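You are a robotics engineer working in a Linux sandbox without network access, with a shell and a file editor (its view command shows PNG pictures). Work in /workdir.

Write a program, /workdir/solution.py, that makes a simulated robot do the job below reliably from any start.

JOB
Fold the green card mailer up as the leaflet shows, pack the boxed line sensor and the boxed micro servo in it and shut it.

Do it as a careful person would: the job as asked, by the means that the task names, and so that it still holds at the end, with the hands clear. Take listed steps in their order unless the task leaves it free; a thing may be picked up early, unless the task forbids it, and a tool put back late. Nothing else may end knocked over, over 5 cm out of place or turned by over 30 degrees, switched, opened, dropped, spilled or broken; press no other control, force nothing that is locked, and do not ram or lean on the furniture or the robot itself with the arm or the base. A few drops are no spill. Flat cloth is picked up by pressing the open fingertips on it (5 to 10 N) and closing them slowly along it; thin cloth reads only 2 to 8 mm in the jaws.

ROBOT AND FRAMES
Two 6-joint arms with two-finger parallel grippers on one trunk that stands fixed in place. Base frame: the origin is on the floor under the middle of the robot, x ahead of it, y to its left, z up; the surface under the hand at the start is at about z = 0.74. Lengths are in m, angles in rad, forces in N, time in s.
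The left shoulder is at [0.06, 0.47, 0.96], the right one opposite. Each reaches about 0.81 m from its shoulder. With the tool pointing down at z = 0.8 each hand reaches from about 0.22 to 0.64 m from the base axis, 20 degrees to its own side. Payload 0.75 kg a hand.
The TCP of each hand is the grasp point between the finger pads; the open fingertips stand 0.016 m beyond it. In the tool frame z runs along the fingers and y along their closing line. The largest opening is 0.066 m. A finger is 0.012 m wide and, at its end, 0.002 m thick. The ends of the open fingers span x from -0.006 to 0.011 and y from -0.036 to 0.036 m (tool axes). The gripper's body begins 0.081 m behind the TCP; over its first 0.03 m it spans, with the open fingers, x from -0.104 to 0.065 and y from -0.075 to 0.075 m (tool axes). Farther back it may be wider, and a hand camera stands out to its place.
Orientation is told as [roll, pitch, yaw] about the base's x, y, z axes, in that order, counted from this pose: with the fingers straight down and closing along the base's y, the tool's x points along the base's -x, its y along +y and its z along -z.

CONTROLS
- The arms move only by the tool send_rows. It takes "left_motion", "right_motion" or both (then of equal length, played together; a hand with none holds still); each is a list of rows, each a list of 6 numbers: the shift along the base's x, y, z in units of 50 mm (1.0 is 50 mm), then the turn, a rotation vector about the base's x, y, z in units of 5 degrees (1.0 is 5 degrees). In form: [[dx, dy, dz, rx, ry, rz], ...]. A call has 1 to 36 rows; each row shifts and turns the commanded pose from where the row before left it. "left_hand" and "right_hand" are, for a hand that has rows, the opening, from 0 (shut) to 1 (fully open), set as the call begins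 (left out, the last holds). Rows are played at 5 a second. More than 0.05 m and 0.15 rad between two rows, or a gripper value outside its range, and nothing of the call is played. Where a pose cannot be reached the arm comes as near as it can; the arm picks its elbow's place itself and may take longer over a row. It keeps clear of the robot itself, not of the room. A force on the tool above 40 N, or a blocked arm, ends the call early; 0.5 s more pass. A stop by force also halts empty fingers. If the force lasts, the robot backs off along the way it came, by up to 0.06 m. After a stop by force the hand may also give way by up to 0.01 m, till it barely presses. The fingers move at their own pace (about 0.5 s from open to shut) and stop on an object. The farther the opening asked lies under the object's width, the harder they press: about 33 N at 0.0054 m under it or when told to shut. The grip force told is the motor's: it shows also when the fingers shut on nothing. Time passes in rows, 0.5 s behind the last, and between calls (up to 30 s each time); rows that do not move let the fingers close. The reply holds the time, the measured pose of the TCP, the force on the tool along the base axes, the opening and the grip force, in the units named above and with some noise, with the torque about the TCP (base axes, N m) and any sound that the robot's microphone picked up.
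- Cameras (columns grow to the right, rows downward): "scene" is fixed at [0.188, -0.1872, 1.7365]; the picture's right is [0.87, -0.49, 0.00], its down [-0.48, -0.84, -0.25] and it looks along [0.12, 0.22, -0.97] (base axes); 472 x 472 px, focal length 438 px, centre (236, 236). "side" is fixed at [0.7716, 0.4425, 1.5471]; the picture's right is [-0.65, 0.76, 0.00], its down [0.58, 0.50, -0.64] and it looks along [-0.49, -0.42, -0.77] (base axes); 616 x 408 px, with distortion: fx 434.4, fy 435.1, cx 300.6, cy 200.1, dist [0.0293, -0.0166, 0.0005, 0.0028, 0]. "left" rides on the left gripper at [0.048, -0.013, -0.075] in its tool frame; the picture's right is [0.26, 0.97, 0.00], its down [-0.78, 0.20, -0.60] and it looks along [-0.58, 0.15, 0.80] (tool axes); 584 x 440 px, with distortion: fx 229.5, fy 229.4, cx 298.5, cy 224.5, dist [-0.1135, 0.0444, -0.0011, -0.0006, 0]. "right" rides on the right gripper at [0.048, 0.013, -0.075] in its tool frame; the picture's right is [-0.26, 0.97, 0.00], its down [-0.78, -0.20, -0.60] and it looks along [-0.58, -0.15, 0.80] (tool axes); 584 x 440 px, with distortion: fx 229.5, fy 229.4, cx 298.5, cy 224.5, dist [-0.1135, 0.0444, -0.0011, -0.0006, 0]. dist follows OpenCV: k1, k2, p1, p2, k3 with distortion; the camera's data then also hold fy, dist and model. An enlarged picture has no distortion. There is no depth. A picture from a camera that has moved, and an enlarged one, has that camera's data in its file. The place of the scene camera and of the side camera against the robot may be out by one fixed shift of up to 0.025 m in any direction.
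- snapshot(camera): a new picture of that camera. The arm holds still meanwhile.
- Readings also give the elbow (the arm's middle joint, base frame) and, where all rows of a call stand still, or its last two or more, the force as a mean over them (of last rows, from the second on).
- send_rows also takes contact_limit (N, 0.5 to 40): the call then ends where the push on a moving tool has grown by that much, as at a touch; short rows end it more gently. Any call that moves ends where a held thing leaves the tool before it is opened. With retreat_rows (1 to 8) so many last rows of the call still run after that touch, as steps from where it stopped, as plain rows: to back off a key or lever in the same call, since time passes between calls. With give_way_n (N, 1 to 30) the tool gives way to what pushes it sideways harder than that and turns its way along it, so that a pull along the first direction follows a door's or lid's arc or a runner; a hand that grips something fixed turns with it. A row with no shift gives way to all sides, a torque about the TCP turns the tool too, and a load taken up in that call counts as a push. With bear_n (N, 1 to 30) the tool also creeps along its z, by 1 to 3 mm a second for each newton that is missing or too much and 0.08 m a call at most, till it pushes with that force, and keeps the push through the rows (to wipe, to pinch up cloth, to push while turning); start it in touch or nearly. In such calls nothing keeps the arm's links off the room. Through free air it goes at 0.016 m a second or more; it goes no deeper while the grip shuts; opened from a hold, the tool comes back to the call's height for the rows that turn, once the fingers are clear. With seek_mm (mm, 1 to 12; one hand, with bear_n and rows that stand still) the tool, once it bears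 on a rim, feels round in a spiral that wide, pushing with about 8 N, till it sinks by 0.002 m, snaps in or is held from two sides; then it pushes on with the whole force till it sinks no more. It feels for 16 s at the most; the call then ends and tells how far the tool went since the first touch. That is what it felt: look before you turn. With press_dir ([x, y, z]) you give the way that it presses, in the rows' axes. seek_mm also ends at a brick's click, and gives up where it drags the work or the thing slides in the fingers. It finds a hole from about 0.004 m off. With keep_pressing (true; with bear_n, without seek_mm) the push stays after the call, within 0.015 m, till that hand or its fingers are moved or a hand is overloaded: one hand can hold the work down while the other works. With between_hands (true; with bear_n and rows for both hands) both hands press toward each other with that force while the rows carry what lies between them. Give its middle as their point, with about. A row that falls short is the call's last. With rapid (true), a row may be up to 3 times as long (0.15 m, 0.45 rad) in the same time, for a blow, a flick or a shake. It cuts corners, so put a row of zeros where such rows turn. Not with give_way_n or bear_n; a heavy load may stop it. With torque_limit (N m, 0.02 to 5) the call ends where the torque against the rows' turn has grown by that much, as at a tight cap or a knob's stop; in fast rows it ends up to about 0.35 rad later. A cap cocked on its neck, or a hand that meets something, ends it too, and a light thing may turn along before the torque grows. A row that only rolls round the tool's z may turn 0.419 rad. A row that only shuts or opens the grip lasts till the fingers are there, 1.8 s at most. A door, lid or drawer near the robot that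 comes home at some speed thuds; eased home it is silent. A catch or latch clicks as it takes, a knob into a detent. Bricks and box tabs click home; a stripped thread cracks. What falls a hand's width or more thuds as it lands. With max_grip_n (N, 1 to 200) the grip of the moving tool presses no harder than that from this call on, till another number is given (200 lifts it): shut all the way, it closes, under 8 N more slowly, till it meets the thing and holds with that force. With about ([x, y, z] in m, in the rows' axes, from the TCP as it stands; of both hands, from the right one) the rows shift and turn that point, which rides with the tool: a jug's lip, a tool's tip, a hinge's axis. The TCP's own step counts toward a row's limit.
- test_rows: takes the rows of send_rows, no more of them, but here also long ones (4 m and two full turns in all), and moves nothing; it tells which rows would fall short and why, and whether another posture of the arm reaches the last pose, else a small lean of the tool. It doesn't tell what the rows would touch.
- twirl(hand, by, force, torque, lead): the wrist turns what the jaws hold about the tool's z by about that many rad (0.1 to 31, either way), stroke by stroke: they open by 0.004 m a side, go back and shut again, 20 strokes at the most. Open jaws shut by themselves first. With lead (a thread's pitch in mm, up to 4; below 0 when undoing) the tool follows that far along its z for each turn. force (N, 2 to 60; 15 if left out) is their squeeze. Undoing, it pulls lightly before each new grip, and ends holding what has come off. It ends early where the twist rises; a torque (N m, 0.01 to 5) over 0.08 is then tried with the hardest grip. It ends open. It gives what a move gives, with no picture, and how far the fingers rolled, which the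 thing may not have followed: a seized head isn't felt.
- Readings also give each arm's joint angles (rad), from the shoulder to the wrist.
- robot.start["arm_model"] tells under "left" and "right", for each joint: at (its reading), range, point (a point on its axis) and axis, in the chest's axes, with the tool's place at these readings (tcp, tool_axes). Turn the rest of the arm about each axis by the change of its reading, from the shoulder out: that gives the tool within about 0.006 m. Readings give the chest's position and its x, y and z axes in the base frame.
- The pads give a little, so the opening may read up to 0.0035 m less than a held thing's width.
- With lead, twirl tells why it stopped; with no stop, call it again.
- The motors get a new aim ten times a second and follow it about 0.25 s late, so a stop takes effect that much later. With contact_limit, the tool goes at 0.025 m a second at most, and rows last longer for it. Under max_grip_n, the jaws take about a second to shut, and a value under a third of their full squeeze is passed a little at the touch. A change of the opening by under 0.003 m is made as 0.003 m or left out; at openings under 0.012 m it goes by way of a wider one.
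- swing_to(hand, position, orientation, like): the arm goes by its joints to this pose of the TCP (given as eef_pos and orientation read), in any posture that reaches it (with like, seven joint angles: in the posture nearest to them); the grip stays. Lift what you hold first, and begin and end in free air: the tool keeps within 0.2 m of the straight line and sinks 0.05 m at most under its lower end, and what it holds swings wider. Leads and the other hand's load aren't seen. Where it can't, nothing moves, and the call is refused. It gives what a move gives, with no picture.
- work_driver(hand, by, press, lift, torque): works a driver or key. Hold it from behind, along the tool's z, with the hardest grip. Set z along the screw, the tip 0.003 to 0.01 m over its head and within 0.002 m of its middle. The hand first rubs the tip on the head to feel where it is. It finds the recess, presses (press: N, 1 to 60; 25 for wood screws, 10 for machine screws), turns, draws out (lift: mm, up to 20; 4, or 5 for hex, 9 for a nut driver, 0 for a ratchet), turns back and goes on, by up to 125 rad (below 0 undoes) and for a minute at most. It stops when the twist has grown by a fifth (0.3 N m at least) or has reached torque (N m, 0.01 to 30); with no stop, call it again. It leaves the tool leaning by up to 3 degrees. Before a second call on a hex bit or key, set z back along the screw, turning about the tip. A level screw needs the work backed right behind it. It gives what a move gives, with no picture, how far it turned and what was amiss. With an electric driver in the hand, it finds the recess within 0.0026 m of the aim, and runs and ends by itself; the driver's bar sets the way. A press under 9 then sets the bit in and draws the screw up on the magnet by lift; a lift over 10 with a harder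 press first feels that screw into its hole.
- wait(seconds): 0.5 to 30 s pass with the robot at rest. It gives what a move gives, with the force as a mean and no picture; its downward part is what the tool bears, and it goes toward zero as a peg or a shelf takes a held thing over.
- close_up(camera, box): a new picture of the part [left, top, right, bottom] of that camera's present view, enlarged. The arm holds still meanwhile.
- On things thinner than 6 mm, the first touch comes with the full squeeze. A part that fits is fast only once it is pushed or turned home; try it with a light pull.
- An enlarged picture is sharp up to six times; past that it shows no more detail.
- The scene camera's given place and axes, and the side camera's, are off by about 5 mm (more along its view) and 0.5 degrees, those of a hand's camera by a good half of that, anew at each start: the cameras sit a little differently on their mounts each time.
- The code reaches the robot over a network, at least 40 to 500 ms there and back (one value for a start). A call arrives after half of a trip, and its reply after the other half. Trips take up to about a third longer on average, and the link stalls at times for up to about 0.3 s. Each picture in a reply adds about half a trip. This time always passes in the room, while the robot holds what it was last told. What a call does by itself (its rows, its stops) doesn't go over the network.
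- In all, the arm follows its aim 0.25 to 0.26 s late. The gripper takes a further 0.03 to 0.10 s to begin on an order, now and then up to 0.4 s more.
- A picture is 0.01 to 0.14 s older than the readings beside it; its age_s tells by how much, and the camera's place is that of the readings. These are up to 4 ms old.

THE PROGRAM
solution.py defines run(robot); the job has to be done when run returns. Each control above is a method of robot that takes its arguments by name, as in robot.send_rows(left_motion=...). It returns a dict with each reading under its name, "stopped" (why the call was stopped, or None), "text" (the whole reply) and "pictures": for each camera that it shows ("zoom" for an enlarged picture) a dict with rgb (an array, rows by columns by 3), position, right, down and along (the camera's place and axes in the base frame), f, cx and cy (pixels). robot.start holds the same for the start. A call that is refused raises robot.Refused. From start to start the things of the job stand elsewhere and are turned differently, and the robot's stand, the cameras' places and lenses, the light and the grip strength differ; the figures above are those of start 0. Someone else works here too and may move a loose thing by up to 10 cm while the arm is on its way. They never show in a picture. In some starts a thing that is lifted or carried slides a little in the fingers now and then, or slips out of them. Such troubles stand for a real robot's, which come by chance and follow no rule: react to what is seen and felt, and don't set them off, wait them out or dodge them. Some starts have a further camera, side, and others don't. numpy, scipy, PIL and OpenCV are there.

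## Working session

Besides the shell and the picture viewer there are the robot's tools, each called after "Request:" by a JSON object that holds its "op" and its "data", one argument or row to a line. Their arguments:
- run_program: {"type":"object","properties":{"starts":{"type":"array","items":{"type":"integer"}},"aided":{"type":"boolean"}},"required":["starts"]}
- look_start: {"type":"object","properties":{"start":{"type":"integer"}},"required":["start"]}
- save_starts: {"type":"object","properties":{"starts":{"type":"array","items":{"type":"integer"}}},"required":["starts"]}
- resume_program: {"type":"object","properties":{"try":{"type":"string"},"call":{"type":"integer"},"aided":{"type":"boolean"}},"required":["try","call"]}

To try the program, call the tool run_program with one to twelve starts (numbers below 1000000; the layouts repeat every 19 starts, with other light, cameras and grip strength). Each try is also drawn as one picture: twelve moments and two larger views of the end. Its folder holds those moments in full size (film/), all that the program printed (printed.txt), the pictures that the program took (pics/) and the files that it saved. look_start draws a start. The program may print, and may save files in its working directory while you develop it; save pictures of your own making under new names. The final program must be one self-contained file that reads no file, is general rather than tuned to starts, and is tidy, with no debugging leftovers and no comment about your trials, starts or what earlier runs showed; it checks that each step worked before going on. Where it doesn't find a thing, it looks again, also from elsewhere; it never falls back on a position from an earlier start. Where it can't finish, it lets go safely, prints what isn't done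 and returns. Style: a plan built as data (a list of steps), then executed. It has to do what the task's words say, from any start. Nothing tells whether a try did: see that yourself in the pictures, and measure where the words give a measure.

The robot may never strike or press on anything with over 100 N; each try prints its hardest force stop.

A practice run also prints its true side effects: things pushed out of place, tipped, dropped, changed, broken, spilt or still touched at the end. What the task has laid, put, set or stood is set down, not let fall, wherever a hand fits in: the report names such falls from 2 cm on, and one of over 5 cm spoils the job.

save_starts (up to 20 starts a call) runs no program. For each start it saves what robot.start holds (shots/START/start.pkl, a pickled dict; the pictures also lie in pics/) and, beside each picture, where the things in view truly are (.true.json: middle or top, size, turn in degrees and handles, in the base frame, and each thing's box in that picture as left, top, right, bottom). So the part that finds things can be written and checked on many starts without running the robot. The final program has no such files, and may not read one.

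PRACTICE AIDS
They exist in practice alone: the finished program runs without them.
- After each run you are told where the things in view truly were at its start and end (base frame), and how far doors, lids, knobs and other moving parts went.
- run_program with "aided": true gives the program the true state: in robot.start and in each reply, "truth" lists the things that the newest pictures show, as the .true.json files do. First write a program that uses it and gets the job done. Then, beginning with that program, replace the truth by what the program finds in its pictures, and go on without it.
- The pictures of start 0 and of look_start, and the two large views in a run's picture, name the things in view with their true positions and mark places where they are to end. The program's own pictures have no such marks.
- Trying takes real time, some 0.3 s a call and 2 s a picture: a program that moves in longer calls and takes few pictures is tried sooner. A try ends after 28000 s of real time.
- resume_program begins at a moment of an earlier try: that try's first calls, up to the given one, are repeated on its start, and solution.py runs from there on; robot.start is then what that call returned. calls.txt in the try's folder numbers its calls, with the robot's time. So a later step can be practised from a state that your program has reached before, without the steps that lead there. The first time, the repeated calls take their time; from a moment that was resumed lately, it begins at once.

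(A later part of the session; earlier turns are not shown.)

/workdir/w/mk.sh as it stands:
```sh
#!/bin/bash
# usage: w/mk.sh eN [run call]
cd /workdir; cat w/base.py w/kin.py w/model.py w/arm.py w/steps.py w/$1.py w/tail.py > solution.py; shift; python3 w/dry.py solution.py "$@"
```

```bash
cd /workdir; wc -l f/*.py; cat f/mk.sh
```

```text
  143 f/a_base.py
  116 f/b_model.py
  270 f/c_vision.py
  191 f/d_motion.py
  105 f/dev.py
   63 f/dry.py
  226 f/e_job.py
    3 f/ed.py
  489 f/g_moves.py
  127 f/h_plan.py
   21 f/t_cal.py
   34 f/t_look.py
 1788 total
#!/bin/bash
# f/mk.sh            -> final program;   f/mk.sh dev [HYBRID] [STOP] [RESUME run]
cd /workdir/f; cat a_base.py b_model.py c_vision.py d_motion.py e_job.py g_moves.py h_plan.py > ../solution.py
if [ "$1" = dev ]; then cat dev.py >> ../solution.py; printf "HYBRID=${2:-0}\nSTOP='$3'\nRESUME='$4'\n" >> ../solution.py; fi
python3 -m py_compile ../solution.py && wc -l ../solution.py
```

```bash
cd /workdir/f; cat a_base.py b_model.py
```

```text
"""Fold the card mailer, pack the two boxed parts in it and shut it.

PLAN, at the end of this file, lists the steps. Before each step the cameras measure where the mailer lies and how
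far each of its creases is bent; the first step whose result is not there yet is then carried out.

Lengths are in mm, forces in N, joint angles in rad and all other angles in degrees. The work frame is the robot's
base frame with z counted from the bench top. The mailer's frame has its origin under the middle of the base panel,
u pointing from the front wall to the lid and v to the left.
"""
import re
from collections import Counter, namedtuple
from functools import partial

import cv2
import numpy as np
from scipy.spatial.transform import Rotation

BENCH = np.array([0, 0, 740.0])
U, V, Z = np.eye(3)
HANDS = ('left', 'right')
SIGN = {'left': 1, 'right': -1}
OTHER = {'left': 'right', 'right': 'left'}


class Setback(Exception):
    """A step did not go as planned; the hands withdraw and the mailer is looked at again."""


class GiveUp(Exception):
    """The job cannot be finished."""


# ---------------------------------------------------------------------------------------------------- geometry

def rot(vector):
    """The matrix of a rotation vector (rad)."""
    return cv2.Rodrigues(np.asarray(vector, float))[0]


def rotvec(matrix):
    return Rotation.from_matrix(matrix).as_rotvec()


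def turn(axis, degrees):
    return rot(axis * np.radians(degrees))


def cos_sin(degrees):
    return np.cos(np.radians(degrees)), np.sin(np.radians(degrees))


def unit(vector):
    return np.asarray(vector, float) / np.linalg.norm(vector)


def leaning(du, dv, roll):
    """The axes of a hand that stands du and dv degrees towards +u and +v of its fingertips, closing at roll from u."""
    return frame(-np.array([*np.tan(np.radians([du, dv])), 1]), (*cos_sin(roll), 0))


def frame(z, y):
    """The tool's axes with the fingers along z, closing as nearly as possible along y."""
    z = unit(z)
    y = unit(y - z * np.dot(y, z))
    return np.column_stack([np.cross(y, z), y, z])


def least_squares(residuals, spread, tolerances):
    """Robust Gauss-Newton fit of unknowns that lie about zero with the given spread; one round for each tolerance."""
    x = np.zeros(len(spread))
    for tolerance in tolerances:
        r = residuals(x)
        slope = np.column_stack([(residuals(x + step) - r) / step.sum() for step in np.diag(spread * 4e-3)])
        weighted = slope.T / (1 + (r / tolerance) ** 2)
        information = weighted @ slope + np.diag(spread ** -2.0)
        x = x - np.linalg.solve(information, weighted @ r + x / spread ** 2)
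    return x, np.linalg.inv(information)


def climb(score, x, steps, halvings):
    """Pattern search for the highest score."""
    x, steps, best = np.array(x, float), np.array(steps, float), score(x)
    for _ in range(halvings + 1):
        for _ in range(12):
            before = best
            for step in np.vstack([np.diag(steps), -np.diag(steps)]):
                value = score(x + step)
                if value > best:
                    x, best = x + step, value
            if best == before:
                break
        steps /= 2
    return x


# ---------------------------------------------------------------------------------------------------- the arms

SHOULDER = {hand: np.array([60, 470 * SIGN[hand], 220.0]) for hand in HANDS}
UPPER_ARM, FOREARM, WRIST_TO_TCP = np.array([59.55, 0, 300]), 300.0, 199.7
TOOL_ON_WRIST = np.array([[0, 0, 1.0], [0, 1, 0], [-1, 0, 0]])
TCP_TO_TIP = np.array([3.6, 0, 15.6])
FULL_GAP = 66.6
LEAST_ROLL = -3.4


def linkage(hand, q):
    """The point between the fingertips, the tool's axes, the elbow and the wrist at these joint angles."""
    mirror = -SIGN[hand]
    upper = rot(Z * mirror * q[0]) @ rot(V * q[1])
    fore = upper @ rot(V * (q[2] - np.pi / 2))
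    axes = fore @ rot(U * mirror * q[3]) @ rot(V * q[4]) @ rot(U * mirror * q[5]) @ TOOL_ON_WRIST
    elbow = SHOULDER[hand] + upper @ UPPER_ARM
    wrist = elbow + FOREARM * fore[:, 0]
    return wrist + axes @ (WRIST_TO_TCP * Z + TCP_TO_TIP), axes, elbow, wrist


def tip_pose(hand, q):
    return linkage(hand, q)[:2]


def joints_for(hand, tip, axes):
    """The joint angles that put the fingertips there, elbow up; None if that is out of reach."""
    wrist = tip - axes @ (WRIST_TO_TCP * Z + TCP_TO_TIP) - SHOULDER[hand]
    upper, span, out = np.linalg.norm(UPPER_ARM), np.linalg.norm(wrist), np.hypot(*wrist[:2])
    if span > upper + FOREARM:
        return None
    heading = np.arctan2(wrist[1], wrist[0])
    rise = np.arctan2(wrist[2], out) + np.arccos((upper ** 2 + span ** 2 - FOREARM ** 2) / (2 * upper * span))
    dip = np.arctan2(upper * np.sin(rise) - wrist[2], out - upper * np.cos(rise))
    shoulder = np.pi / 2 - rise - np.arctan2(UPPER_ARM[0], UPPER_ARM[2])
    m = (rot(Z * heading) @ rot(V * dip)).T @ axes @ TOOL_ON_WRIST.T
    mirror = -SIGN[hand]
    roll = (mirror * np.arctan2(m[0, 1], m[0, 2]) - LEAST_ROLL) % (2 * np.pi) + LEAST_ROLL
    return np.array([mirror * heading, shoulder, dip - shoulder + np.pi / 2, mirror * np.arctan2(m[1, 0], -m[2, 0]),
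                     np.arccos(np.clip(m[0, 0], -1, 1)), roll])


def tip_slopes(hand, q):
    """How far the fingertips move per rad of each joint."""
    tip = tip_pose(hand, q)[0]
    return np.column_stack([(tip_pose(hand, q + step)[0] - tip) / 1e-5 for step in np.eye(6) * 1e-5])


# ---------------------------------------------------------------------------------------------------- the mailer

HALF_CARD = 1.5
Panel = namedtuple('Panel', 'parent hinge axis outline')


def blank():
    """The panels of the flat blank, each after the panel it hangs on."""
    def whole(half):
        return half + [(u, -v) for u, v in reversed(half)]

    notch = [(-113.4 + 11 * c, 11.2 * s) for c, s in map(cos_sin, (15, 45, 70, 90))]
    ear = [(57.6, 89.9), (57.6, 135.8), (61.8, 140.3), (95.5, 140.2), (109.8, 115), (111.2, 89.9)]
    wing = [(116.5, 81.85), (117.7, 90.7), (121.6, 99.2), (128, 107.6), (137, 116.3), (149, 125.1), (160.8, 132.3),
            (193.5, 132.3), (212.2, 81.85)]
    tuck = [(217.4, 77.7), (249, 77.7), (257.2, 76), (264.8, 70.9), (269.2, 64.1), (270.9, 55.8)]
    panels = {'base': (None, 0 * U, U, whole([(-54, 93.3), (54.1, 93.3)])),
              'front': ('base', -54 * U, V, whole(notch + [(-113.4, 91.2), (-54, 91.2)])),
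              'back': ('base', 54.1 * U, -V, whole([(54.1, 91.2), (114.3, 91.2)])),
              'lid': ('back', 113 * U, -V, whole([(113, 83.3), (218.8, 83.3)])),
              'tuck': ('lid', 217.4 * U, -V, whole(tuck))}
    for side, sign in SIGN.items():
        for name, parent, hinge, outline in (
                ('outer', 'base', 93.3, [(-55.6, 93.3), (-55.6, 153.8), (55.6, 153.8), (55.6, 93.3)]),
                ('top', f'{side} outer', 152.3, [(-51.5, 152.3), (-51.5, 159.2), (51.5, 159.2), (51.5, 152.3)]),
                ('inner', f'{side} top', 159.15, [(-51.4, 159.2), (-48.4, 216.9), (48.4, 216.9), (51.4, 159.2)]),
                ('front ear', 'front', 89.9, [(-u, v) for u, v in ear]),
                ('back ear', 'back', 89.9, ear),
                ('wing', 'lid', 81.85, wing)):
            panels[f'{side} {name}'] = (parent, sign * hinge * V, sign * U, [(u, sign * v) for u, v in outline])
    return {name: Panel(parent, hinge, axis, np.array([(u, v, 0.0) for u, v in outline]))
            for name, (parent, hinge, axis, outline) in panels.items()}


PANELS = blank()
NAMES = list(PANELS)
CREASES = NAMES[1:]
CORNERS = np.vstack([panel.outline for panel in PANELS.values()])
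CORNER_OWNER = np.repeat(np.arange(len(NAMES)), [len(panel.outline) for panel in PANELS.values()])
CORNER_SPLITS = np.flatnonzero(np.diff(CORNER_OWNER)) + 1
CHART_ORIGIN, CHART_SCALE = np.array([-130, -230]), 2


def chart():
    """A raster of the flat blank that tells which panel lies where (-1: none)."""
    owner = np.full((920, 840), -1, np.int16)
    for index, panel in enumerate(PANELS.values()):
        cv2.fillPoly(owner, [np.int32(np.round((panel.outline[:, :2] - CHART_ORIGIN) * CHART_SCALE))], index)
    return owner


CHART = chart()


def panel_at(points):
    cell = np.round((points[..., :2] - CHART_ORIGIN) * CHART_SCALE).clip(0, np.array(CHART.shape[::-1]) - 1).astype(int)
    return CHART[cell[..., 1], cell[..., 0]]


def rim(pitch=4.0):
    """Points along the panels' outlines: owner, place, direction, outward normal, and whether it is a cut edge."""
    rows = []
    for index, panel in enumerate(PANELS.values()):
        for a, b in zip(panel.outline, np.roll(panel.outline, -1, 0)):
            along = unit(b - a)
            out = np.cross(along, Z) * np.sign(cv2.contourArea(np.float32(panel.outline[:, :2]), True))
            count = max(1, int((np.linalg.norm(b - a) - 2) / pitch))
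            for point in a + np.outer((np.arange(count) + 0.5) / count, b - a):
                at_tab = abs(point[1]) > 216 and 15 < abs(point[0]) < 41
                if not at_tab:
                    rows.append((index, point, along, out, panel_at(point + out) < 0))
    return namedtuple('Rim', 'owner point along out cut')(*map(np.array, zip(*rows)))


RIM = rim()


def hanging_on(name):
    """The indices of a panel and of all that move with it."""
    family = [name]
    for other, panel in PANELS.items():
        if panel.parent in family:
            family.append(other)
    return [NAMES.index(member) for member in family]


def fold_up(fold):
    """Rotation and shift of every panel in the mailer's frame, for the given crease angles."""
    placed = {'base': (np.eye(3), HALF_CARD * Z)}
    for name in CREASES:
        parent, hinge, axis, _ = PANELS[name]
        (axes, shift), bend = placed[parent], turn(axis, fold.get(name, 0))
        placed[name] = (axes @ bend, shift + axes @ (hinge - bend @ hinge))
    return tuple(map(np.array, zip(*placed.values())))


def carried(placed, owner, points):
    """Where points of the flat blank get to with their panels."""
    return np.einsum('nij,nj->ni', placed[0][owner], points) + placed[1][owner]


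def on_panel(name, fold, point, axes=np.eye(3)):
    turned, shift = (part[NAMES.index(name)] for part in fold_up(fold))
    return turned @ point + shift, turned @ axes


def card_on_rays(placed, eye, points):
    """For each panel and each ray from the eye through a point: how far before the point it is hit (nan: missed)."""
    axes, shift = placed
    start = np.einsum('kij,ki->kj', axes, eye - shift)[:, None]
    ray = (points - eye) @ axes
    share = -start[..., 2] / np.where(np.abs(ray[..., 2]) < 1e-6, 1e-6, ray[..., 2])
    hit = (share > 0) & (panel_at(start + share[..., None] * ray) == np.arange(len(NAMES))[:, None])
    return np.where(hit, (1 - share) * np.linalg.norm(points - eye, axis=1), np.nan)
```

```bash
cd /workdir/f; cat d_motion.py e_job.py
```

```text
# ---------------------------------------------------------------------------------------------------- moving

Waypoint = namedtuple('Waypoint', 'tip axes push', defaults=[(0, 0, 0)])


class Arm:
    """One soft arm: turns true fingertip poses and pushes into the rows that bring them about."""
    STIFFNESS = np.array([43, 265, 227, 78, 37, 10.4]) * 1000
    TRAILING = np.array([5, 11.5, 5, 1, 0, 6]) / 1000
    DROOP = 7
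    LIMITS = np.array([(-3, -1.75, 0.3, -3, -1.8, -2.99), (3, 1.185, 3.05, 3, 2.15, 2.99)])

    def __init__(self, hand, reply):
        self.hand = hand
        self.errors = np.zeros(12)  # of the six joint readings, then of the camera's mount (shift, turn)
        self.bias = np.zeros(6)
        self.read(reply)
        self.restart()

    def read(self, reply):
        self.joints = np.delete(reply[f'{self.hand}_joint angles'], 2)
        self.tcp = np.array(reply[f'{self.hand}_eef_pos']) * 1000 - BENCH
        self.axes = Rotation.from_euler('xyz', reply[f'{self.hand}_orientation']).as_matrix() @ np.diag([-1, 1, -1])
        self.gap = reply[f'{self.hand}_grip_width'] * 1000

    def restart(self):
        """After a stop the robot's commanded pose is the measured one."""
        self.sent, self.aim = (self.tcp, self.axes), np.r_[self.joints, 0, 0, 0]
        self.travel = np.zeros(6)

    def pose(self):
        tip, axes = tip_pose(self.hand, self.joints + self.errors[:6])
        return tip + self.tcp + self.axes @ TCP_TO_TIP - tip_pose(self.hand, self.joints)[0], axes

    def target(self):
        """The true joint angles aimed at, and the push."""
        return self.aim + np.r_[self.errors[:6], 0, 0, 0]

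    def trim(self):
        """Learn from how far the hand has come to rest off its aim."""
        (tip, axes), (aim, aim_axes) = self.pose(), tip_pose(self.hand, self.target())
        self.bias += np.r_[0.7 * (tip - aim).clip(-8, 8), 0.4 * rotvec(axes @ aim_axes.T)]

    def sag(self, q):
        tip, axes, elbow, wrist = linkage(self.hand, q)
        outward = unit((wrist - SHOULDER[self.hand]) * (1, 1, 0))
        forearm = (0.7 * (wrist - elbow) + 0.9 * (tip - axes @ (13.6, 0, 135.6) - elbow)) @ outward
        upper = forearm + 2.6 * (elbow - SHOULDER[self.hand]) @ outward
        return np.array([0, 2.0 * upper, 1.3 * forearm, 0, 0, 0]) * 9.81e-6

    def row(self, target):
        """The next row for send_rows, allowing for joint friction, sag and the give under the push."""
        q, push = target[:6] - self.errors[:6], target[6:]
        self.travel = (self.travel + (q - self.aim[:6]) / 0.003).clip(-1, 1)
        self.aim = np.r_[q, push]
        lead = self.TRAILING * self.travel - self.sag(q) + push @ tip_slopes(self.hand, target[:6]) / self.STIFFNESS
        tip, axes = tip_pose(self.hand, (q + lead).clip(*self.LIMITS))
        axes = rot(-self.bias[3:]) @ axes
        shift = tip - self.bias[:3] - self.DROOP * Z - axes @ TCP_TO_TIP - self.sent[0]
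        twist = rotvec(axes @ self.sent[1].T)
        share = 1 / max(1, np.linalg.norm(shift) / 49, np.linalg.norm(twist) / 0.148)
        self.sent = (self.sent[0] + share * shift, rot(share * twist) @ self.sent[1])
        return [*(share * shift / 50), *(np.degrees(share * twist) / 5)]

    def course(self, waypoints, by_joints, pieces=8):
        """Closely spaced targets through the waypoints, in straight lines or in the joints."""
        def joints(tip, axes):
            q = joints_for(self.hand, tip, axes)
            if q is None:
                raise Setback(f'the {self.hand} hand cannot reach that far')
            return q

        targets = [self.target()]
        for tip, axes, push in waypoints:
            first, last = targets[-1], np.r_[joints(tip, axes), push]
            start, start_axes = tip_pose(self.hand, first)
            for share in np.arange(1, pieces + 1) / pieces:
                targets.append(first + share * (last - first))
                if not by_joints:
                    targets[-1][:6] = joints(start + share * (tip - start),
                                             rot(share * rotvec(axes @ start_axes.T)) @ start_axes)
        return np.array(targets)

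    def durations(self, targets, speed):
        poses = [tip_pose(self.hand, target) for target in targets]
        return [max(np.linalg.norm(b[0] - a[0]) / speed, np.linalg.norm(rotvec(b[1] @ a[1].T)) / min(0.6, speed / 83),
                    change[:6].max() / min(1.0, speed / 50), change[6:].max() / 15, 1e-6)
                for a, b, change in zip(poses, poses[1:], np.abs(np.diff(targets, axis=0)))]

    def camera(self, nominal, joints, errors):
        """Where the hand's camera truly is, given where the robot takes it to be."""
        (told, told_axes), (tip, axes) = tip_pose(self.hand, joints), tip_pose(self.hand, joints + errors[:6])
        return nominal._replace(eye=tip + axes @ ((nominal.eye - told) @ told_axes + errors[6:9]),
                                axes=axes @ rot(errors[9:]) @ told_axes.T @ nominal.axes)


class Rig:
    """Both arms and the cameras."""
    ROW_TIME, ROWS_PER_CALL = 0.2, 36

    def __init__(self, robot):
        self.robot = robot
        self.arms = {hand: Arm(hand, robot.start) for hand in HANDS}
        self.scene = Camera.of(robot.start['pictures']['scene'])
        self.shapes = {name: picture['rgb'].shape[1::-1] for name, picture in robot.start['pictures'].items()}
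        self.lenses = {name: Camera.of(picture) for name, picture in robot.start['pictures'].items()}
        self.mounts = {hand: ((self.lenses[hand].eye - arm.tcp) @ arm.axes, arm.axes.T @ self.lenses[hand].axes)
                       for hand, arm in self.arms.items()}
        self.clicks = 0

    def note(self, reply):
        for arm in self.arms.values():
            arm.read(reply)
        self.clicks += sum(line.count('click') for line in reply['text'].splitlines() if 'heard' in line)
        return reply

    def wait(self, seconds):
        self.note(self.robot.wait(seconds=seconds))

    def move(self, paths, speed, gaps=None, rest=0, by_joints=False, trim=False, carrying=False, **options):
        """Take the hands through their waypoints together at this speed (mm/s), then stand still for some rows."""
        count = max(map(len, paths.values()))
        courses = {hand: self.arms[hand].course([Waypoint(*w) for w in path + path[-1:] * (count - len(path))], by_joints)
                   for hand, path in paths.items()}
        clock = np.r_[0, np.cumsum(np.max([self.arms[hand].durations(courses[hand], speed) for hand in paths], 0))]
        ticks = np.r_[np.linspace(0, clock[-1], int(np.ceil(clock[-1] / self.ROW_TIME)) + 1)[1:], [clock[-1]] * rest]
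        targets = {hand: np.column_stack([np.interp(ticks, clock, column) for column in course.T])
                   for hand, course in courses.items()}
        options.update({f'{hand}_hand': min(1.0, gap / FULL_GAP) for hand, gap in (gaps or {}).items()})
        self.play(targets, len(ticks), carrying, options)
        if trim:
            for hand in paths:
                self.arms[hand].trim()

    def play(self, targets, count, carrying, options):
        """Send the rows. Card that slides off a finger stops a call too; that move is taken up again."""
        done = resumed = 0
        while done < count:
            rows = {f'{hand}_motion': [self.arms[hand].row(target) for target in course[done:done + self.ROWS_PER_CALL]]
                    for hand, course in targets.items()}
            reply = self.note(self.robot.send_rows(**rows, **options))
            stopped = reply['stopped']
            if stopped and 'held thing' in stopped and not carrying and resumed < 6:
                resumed += 1
                done = min(done + int(re.search(r'row (\d+)', stopped)[1]) - 1, count - 1)
                for hand, arm in self.arms.items():
                    arm.sent = (arm.tcp, arm.axes)
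                    targets.setdefault(hand, np.tile(arm.target(), (count, 1)))
            elif stopped or 'out of reach' in reply['text']:
                for hand in HANDS if stopped else targets:
                    self.arms[hand].restart()
                raise Setback(stopped or 'a pose was out of reach')
            else:
                done += self.ROWS_PER_CALL

    def shoot(self, name, points=None):
        """A picture without distortion, narrowed down to the points if there are any."""
        size = np.array(self.shapes[name], float)
        low, high = 0 * size, size
        if points is not None:
            camera = self.scene
            if name in HANDS:
                (tip, axes), (place, mount_axes) = self.arms[name].pose(), self.mounts[name]
                camera = self.lenses[name]._replace(eye=tip + axes @ (place - TCP_TO_TIP), axes=axes @ mount_axes)
            pixels = camera.project(points).clip(0, size)
            half = size / 2 * np.clip((np.ptp(pixels, axis=0) / size).max(), 1 / 5, 1)
            middle = ((pixels.min(0) + pixels.max(0)) / 2).clip(half, size - half)
            low, high = middle - half, middle + half
        box = [int(round(side)) for side in (*low, *high)]
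        return self.robot.close_up(camera=name, box=box)['pictures']['zoom']

    def look(self, name, points=None):
        picture = self.shoot(name, points)
        camera = Camera.of(picture)
        if name in HANDS:
            arm = self.arms[name]
            return View(arm.camera(camera, arm.joints, arm.errors), picture['rgb'])
        return View(camera._replace(eye=self.scene.eye, axes=self.scene.axes), picture['rgb'])


def mirrored(waypoint, hand):
    """A waypoint written for the left hand, as it is for the given one."""
    tip, axes, push = Waypoint(*waypoint)
    mirror = np.diag([1.0, SIGN[hand], 1.0])
    return Waypoint(mirror @ tip, mirror @ axes @ mirror, mirror @ push)


def both(*waypoints):
    return {hand: [mirrored(waypoint, hand) for waypoint in waypoints] for hand in HANDS}


# ---------------------------------------------------------------------------------------------------- the job's state

FLAT = dict.fromkeys(CREASES, 0.0)
WIDE_OPEN = dict.fromkeys(HANDS, FULL_GAP)
LOOKOUT = ((335, 310, 210), leaning(0, 0, 0))
OTHER_LOOKOUT = ((290, 270, 260), leaning(8, -6, 25))
PART_LOOKOUTS = [((290, 300, 190), leaning(14, 0, 90)), ((330, 150, 240), leaning(12, -8, 110)),
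                 ((390, 390, 200), leaning(16, 0, 70))]
SIGHTING_POSES = [((380, 190, 130), leaning(0, 12, 30)), ((420, 130, 90), leaning(-25, 20, 75)),
                  ((480, 130, 70), leaning(0, 14, 90)), ((450, 190, 60), leaning(-15, 48, 30)),
                  ((350, 110, 60), leaning(0, 35, 0)), ((390, 110, 60), leaning(-14, 17, 270)),
                  ((390, 210, 70), leaning(-4, 12, 280)), ((350, 170, 150), leaning(-10, 25, 200)),
                  ((400, 150, 120), leaning(-10, 50, 90)), ((335, 240, 210), leaning(0, 0, 0))]
ARM_SPREAD = np.array([0.03, 0.015, 0.015, 0.06, 0.04, 0.08] + [3] * 3 + [0.005] * 3)
Sight = namedtuple('Sight', 'hand joints nominal camera pivot weight')


class Job:
    """What is known about the mailer and the parts, and the means of finding it out."""

    def __init__(self, robot):
        self.rig = Rig(robot)
        self.pose, self.fold = None, dict(FLAT)
        self.views = []
        self.parts = {}
        self.packed = set()
        self.clicks = Counter()
        self.tries = Counter()

    def to_lookout(self, lookout=LOOKOUT):
        self.rig.move(both(lookout), 220, WIDE_OPEN, rest=1, by_joints=True)

    def to_work_frame(self, points):
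        return np.asarray(points, float) @ turn(Z, self.pose[2]).T + (*self.pose[:2], 0)

    def to_mailer_frame(self, pose):
        return np.r_[(turn(Z, -self.pose[2]) @ (*(pose - self.pose)[:2], 0))[:2], pose[2] - self.pose[2]]

    def find_blank(self):
        """The flat blank in the scene camera, with the hands first in one place and then in another."""
        for lookout in (LOOKOUT, OTHER_LOOKOUT, LOOKOUT):
            self.to_lookout(lookout)
            tracker = Tracker([self.rig.look('scene')], (0, 0, 0), FLAT)
            tracker.search()
            self.pose = tracker.pose
            view = self.rig.look('scene', self.surroundings(40))
            sight = sight_blank(view, self.pose, np.array([25, 25, 20, 0.01, 0.01, 0.1]))
            if sight:
                return sight[0]
        raise GiveUp('the flat mailer is nowhere to be seen')

    def calibrate(self):
        """Find the errors of both arms and of all cameras from pictures of the flat blank."""
        for _ in range(3):
            before = self.find_blank()
            guess, sights = self.pose, []
            for waypoint in SIGHTING_POSES:
                paths = both(waypoint)
                shift = np.clip(guess[1] + 0.8 * guess[2], -70, 100) * V
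                self.rig.move({hand: [path[0]._replace(tip=path[0].tip + shift)] for hand, path in paths.items()}, 220,
                              rest=1, by_joints=True)
                sights += filter(None, map(self.sight_with, HANDS))
                self.adjust(sights, guess)
            view = self.rig.look('scene', self.surroundings(40))
            after = sight_blank(view, guess, np.array([25, 25, 20, 0.01, 0.01, 0.1]))
            enough = min(Counter(sight.hand for sight in sights)[hand] for hand in HANDS) >= 5
            if enough and after and np.abs(after[0].across(CORNERS) - before.across(CORNERS)).max() < 3:
                scene = after[0].from_mailer((0, 0, -self.pose[2]))
                self.rig.scene = self.rig.scene._replace(eye=scene.eye + (*self.pose[:2], 0), axes=scene.axes)
                return
        raise GiveUp('the arms could not be measured against the mailer')

    def sight_with(self, hand):
        arm, picture = self.rig.arms[hand], self.rig.shoot(hand)
        nominal = Camera.of(picture)
        tracker = Tracker([View(arm.camera(nominal, arm.joints, arm.errors), picture['rgb'])], self.pose, FLAT)
        tracker.slide(8)
        sight = sight_blank(tracker.views[0], tracker.pose, np.array([20, 20, 20, 0.08, 0.08, 0.08]))
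        if sight:
            covariance = 2 * sight[2] + np.diag([0.25] * 3 + [0.0015] * 3) ** 2
            return Sight(hand, arm.joints, nominal, *sight[:2], np.linalg.inv(np.linalg.cholesky(covariance)))

    def adjust(self, sights, guess):
        """The blank's pose and the arms' errors that best explain the sights."""
        def misfit(x):
            rows = [np.zeros(1)]
            for hand, joints, nominal, seen, pivot, weight in sights:
                errors = x[3:15] if hand == 'left' else x[15:]
                camera = self.rig.arms[hand].camera(nominal, joints, errors).from_mailer(guess + x[:3])
                twist = camera.axes @ seen.axes.T
                rows.append(weight @ np.r_[camera.eye - pivot - twist @ (seen.eye - pivot), rotvec(twist)])
            return np.concatenate(rows)

        x = least_squares(misfit, np.r_[25, 25, 3, ARM_SPREAD, ARM_SPREAD], (1e4, 1e4, 10, 4, 3))[0]
        self.pose, self.rig.arms['left'].errors, self.rig.arms['right'].errors = guess + x[:3], x[3:15], x[15:]

    def surroundings(self, margin, *folds):
        corners = np.vstack([np.vstack(outlines(fold)) for fold in (self.fold, *folds)])
        return self.to_work_frame(np.vstack([corners + margin * way for way in (U, -U, V, -V)]))

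    def survey(self, *outcomes):
        """Measure the mailer with the hands clear of it; outcomes tell how the creases just worked on may stand."""
        guesses = [{**self.fold, **outcome} for outcome in outcomes] + [self.fold]
        changed = [crease for crease in CREASES if any(crease in outcome for outcome in outcomes)]
        for lookout, narrow in ((LOOKOUT, True), (LOOKOUT, False), (OTHER_LOOKOUT, False)):
            self.to_lookout(lookout)
            points = self.surroundings(30, *guesses) if narrow else None
            self.views = [self.rig.look(name, points) for name in ('scene', *HANDS)]
            fits = []
            for fold in guesses:
                tracker = Tracker(self.views, self.pose, fold)
                if not narrow:
                    tracker.search()
                fits.append((tracker.fit(changed), tracker))
                if fits[-1][0] > 0.85:
                    break
            quality, tracker = max(fits, key=lambda fit: fit[0])
            if quality > 0.65:
                self.pose, self.fold = tracker.pose, tracker.fold
                return quality
        raise GiveUp('the mailer cannot be made out in the pictures')

    def follow(self, bends):
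        """In the middle of a manoeuvre, with some creases bent about so: measure how far the mailer has slid."""
        fold = {**self.fold, **bends}
        points = self.surroundings(20, fold)
        tracker = Tracker([self.rig.look(name, points) for name in ('scene', *HANDS)], self.pose, fold)
        tracker.slide()
        tracker.refine((8, 5, 3), list(bends))
        if tracker.quality() < 0.5 or np.abs(tracker.pose - self.pose).max() > 30:
            raise Setback('the mailer has slid away')
        self.pose = tracker.pose

    def glance(self):
        """With the hands about to touch it: make sure that the mailer still lies where it did."""
        tracker = Tracker([self.rig.look('scene', self.surroundings(20))], self.pose, self.fold)
        hits, misses = (count.sum() for count in tracker.tally())
        if misses > hits + 10:
            raise Setback('the mailer has been moved')

    def locate(self, part):
        """Find a part on the bench, looking from one place after another."""
        likely = 'left' if self.parts.get(part, (0, part.berth))[1] > 0 else 'right'
        for waypoint in PART_LOOKOUTS:
            for hand in (likely, OTHER[likely]):
                self.rig.move({hand: [mirrored(waypoint, hand)], OTHER[hand]: [mirrored(LOOKOUT, OTHER[hand])]}, 220,
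                              WIDE_OPEN, rest=1, by_joints=True)
                for camera in (hand, 'scene'):
                    pose = find_part(self.rig.look(camera), part, (430, 260 * SIGN[hand]), 260, cell=2.5)
                    if pose is not None:
                        self.parts[part] = pose
                        return pose
        raise GiveUp(f'the {part.name} is nowhere to be seen')

    def check_contents(self):
        """While the finished tray stands open, note which parts lie in it."""
        if not all(side_rolled(self.fold, side) for side in HANDS) or self.fold['lid'] > 30:
            return
        for part in (SERVO, SENSOR):
            self.packed.discard(part)
            for view in self.views:
                pose = find_part(view, part, self.pose, 75)
                if pose is not None and (np.abs(self.to_mailer_frame(pose)[:2]) < (35, 68)).all():
                    self.parts[part] = pose
                    self.packed.add(part)
                    break

    def lane(self):
        """The v of the strip of floor between the two packed parts."""
        return np.mean([self.to_mailer_frame(self.parts[part])[1] - np.sign(part.berth) * part.size[1] / 2
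                        for part in self.packed])

    def withdraw(self):
        """Let go, and draw each hand back along its fingers, up, and out to its side."""
        paths, gaps = {}, {}
        for hand, arm in self.rig.arms.items():
            tip, axes = arm.pose()
            paths[hand] = [(tip, axes)] * 2
            if abs(tip[1]) < 280 or tip[2] < 120:
                back = tip - 80 * axes[:, 2]
                aside = np.array([min(tip[0], 440), max(SIGN[hand] * back[1], 200) * SIGN[hand], max(tip[2], 170)])
                paths[hand] = [(back if joints_for(hand, back, axes) is not None else tip + (-15, 30 * SIGN[hand], 40), axes),
                               (aside, axes)]
            gaps[hand] = max(arm.gap + 12, 30) if arm.gap > 1 else 8
        self.rig.move({hand: [self.rig.arms[hand].pose()] for hand in HANDS}, 60, gaps, rest=3)
        self.rig.move(paths, 100)


class Site:
    """The mailer's frame for a manoeuvre. These are written with the left hand at work on the mailer's left side
    and the right hand holding; for the right hand the site mirrors them."""

    def __init__(self, job, hand, attempt):
        self.job, self.rig, self.attempt = job, job.rig, attempt
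        self.hand = hand or ('left' if job.pose[1] > 0 else 'right')
        self.arm = job.rig.arms[self.hand]
        self.pinned_at = job.pose

    def bend(self, crease):
        return self.job.fold[crease if crease in PANELS else f'{self.hand} {crease}']

    def place(self, waypoint, hand):
        """The working hand follows the mailer when it slides; the holding hand keeps its place."""
        tip, axes, push = mirrored(waypoint, self.hand)
        x, y, yaw = self.job.pose if hand == self.hand else self.pinned_at
        heading = turn(Z, yaw)
        return Waypoint(heading @ tip + (x, y, 0), heading @ axes, heading @ push)

    def move(self, speed, work=(), hold=(), gap=None, hold_gap=None, **options):
        roles = ((self.hand, work, gap), (OTHER[self.hand], hold, hold_gap))
        self.rig.move({hand: [self.place(waypoint, hand) for waypoint in path] for hand, path, _ in roles if path}, speed,
                      {hand: width for hand, _, width in roles if width is not None}, **options)

    def approach(self, work=(), hold=(), gap=None, hold_gap=None):
        """Swing in from the lookout and check on the mailer once more."""
        self.move(200, work, hold, gap, hold_gap, by_joints=True)
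        self.job.glance()

    def make_up(self, waypoint):
        """If the working hand has fallen short of a waypoint, aim that much beyond it."""
        aim = self.place(waypoint, self.hand)
        short = aim.tip - self.arm.pose()[0]
        if np.linalg.norm(short) > 1.5:
            self.rig.move({self.hand: [aim._replace(tip=aim.tip + short.clip(-12, 12))]}, 30, rest=1)
```

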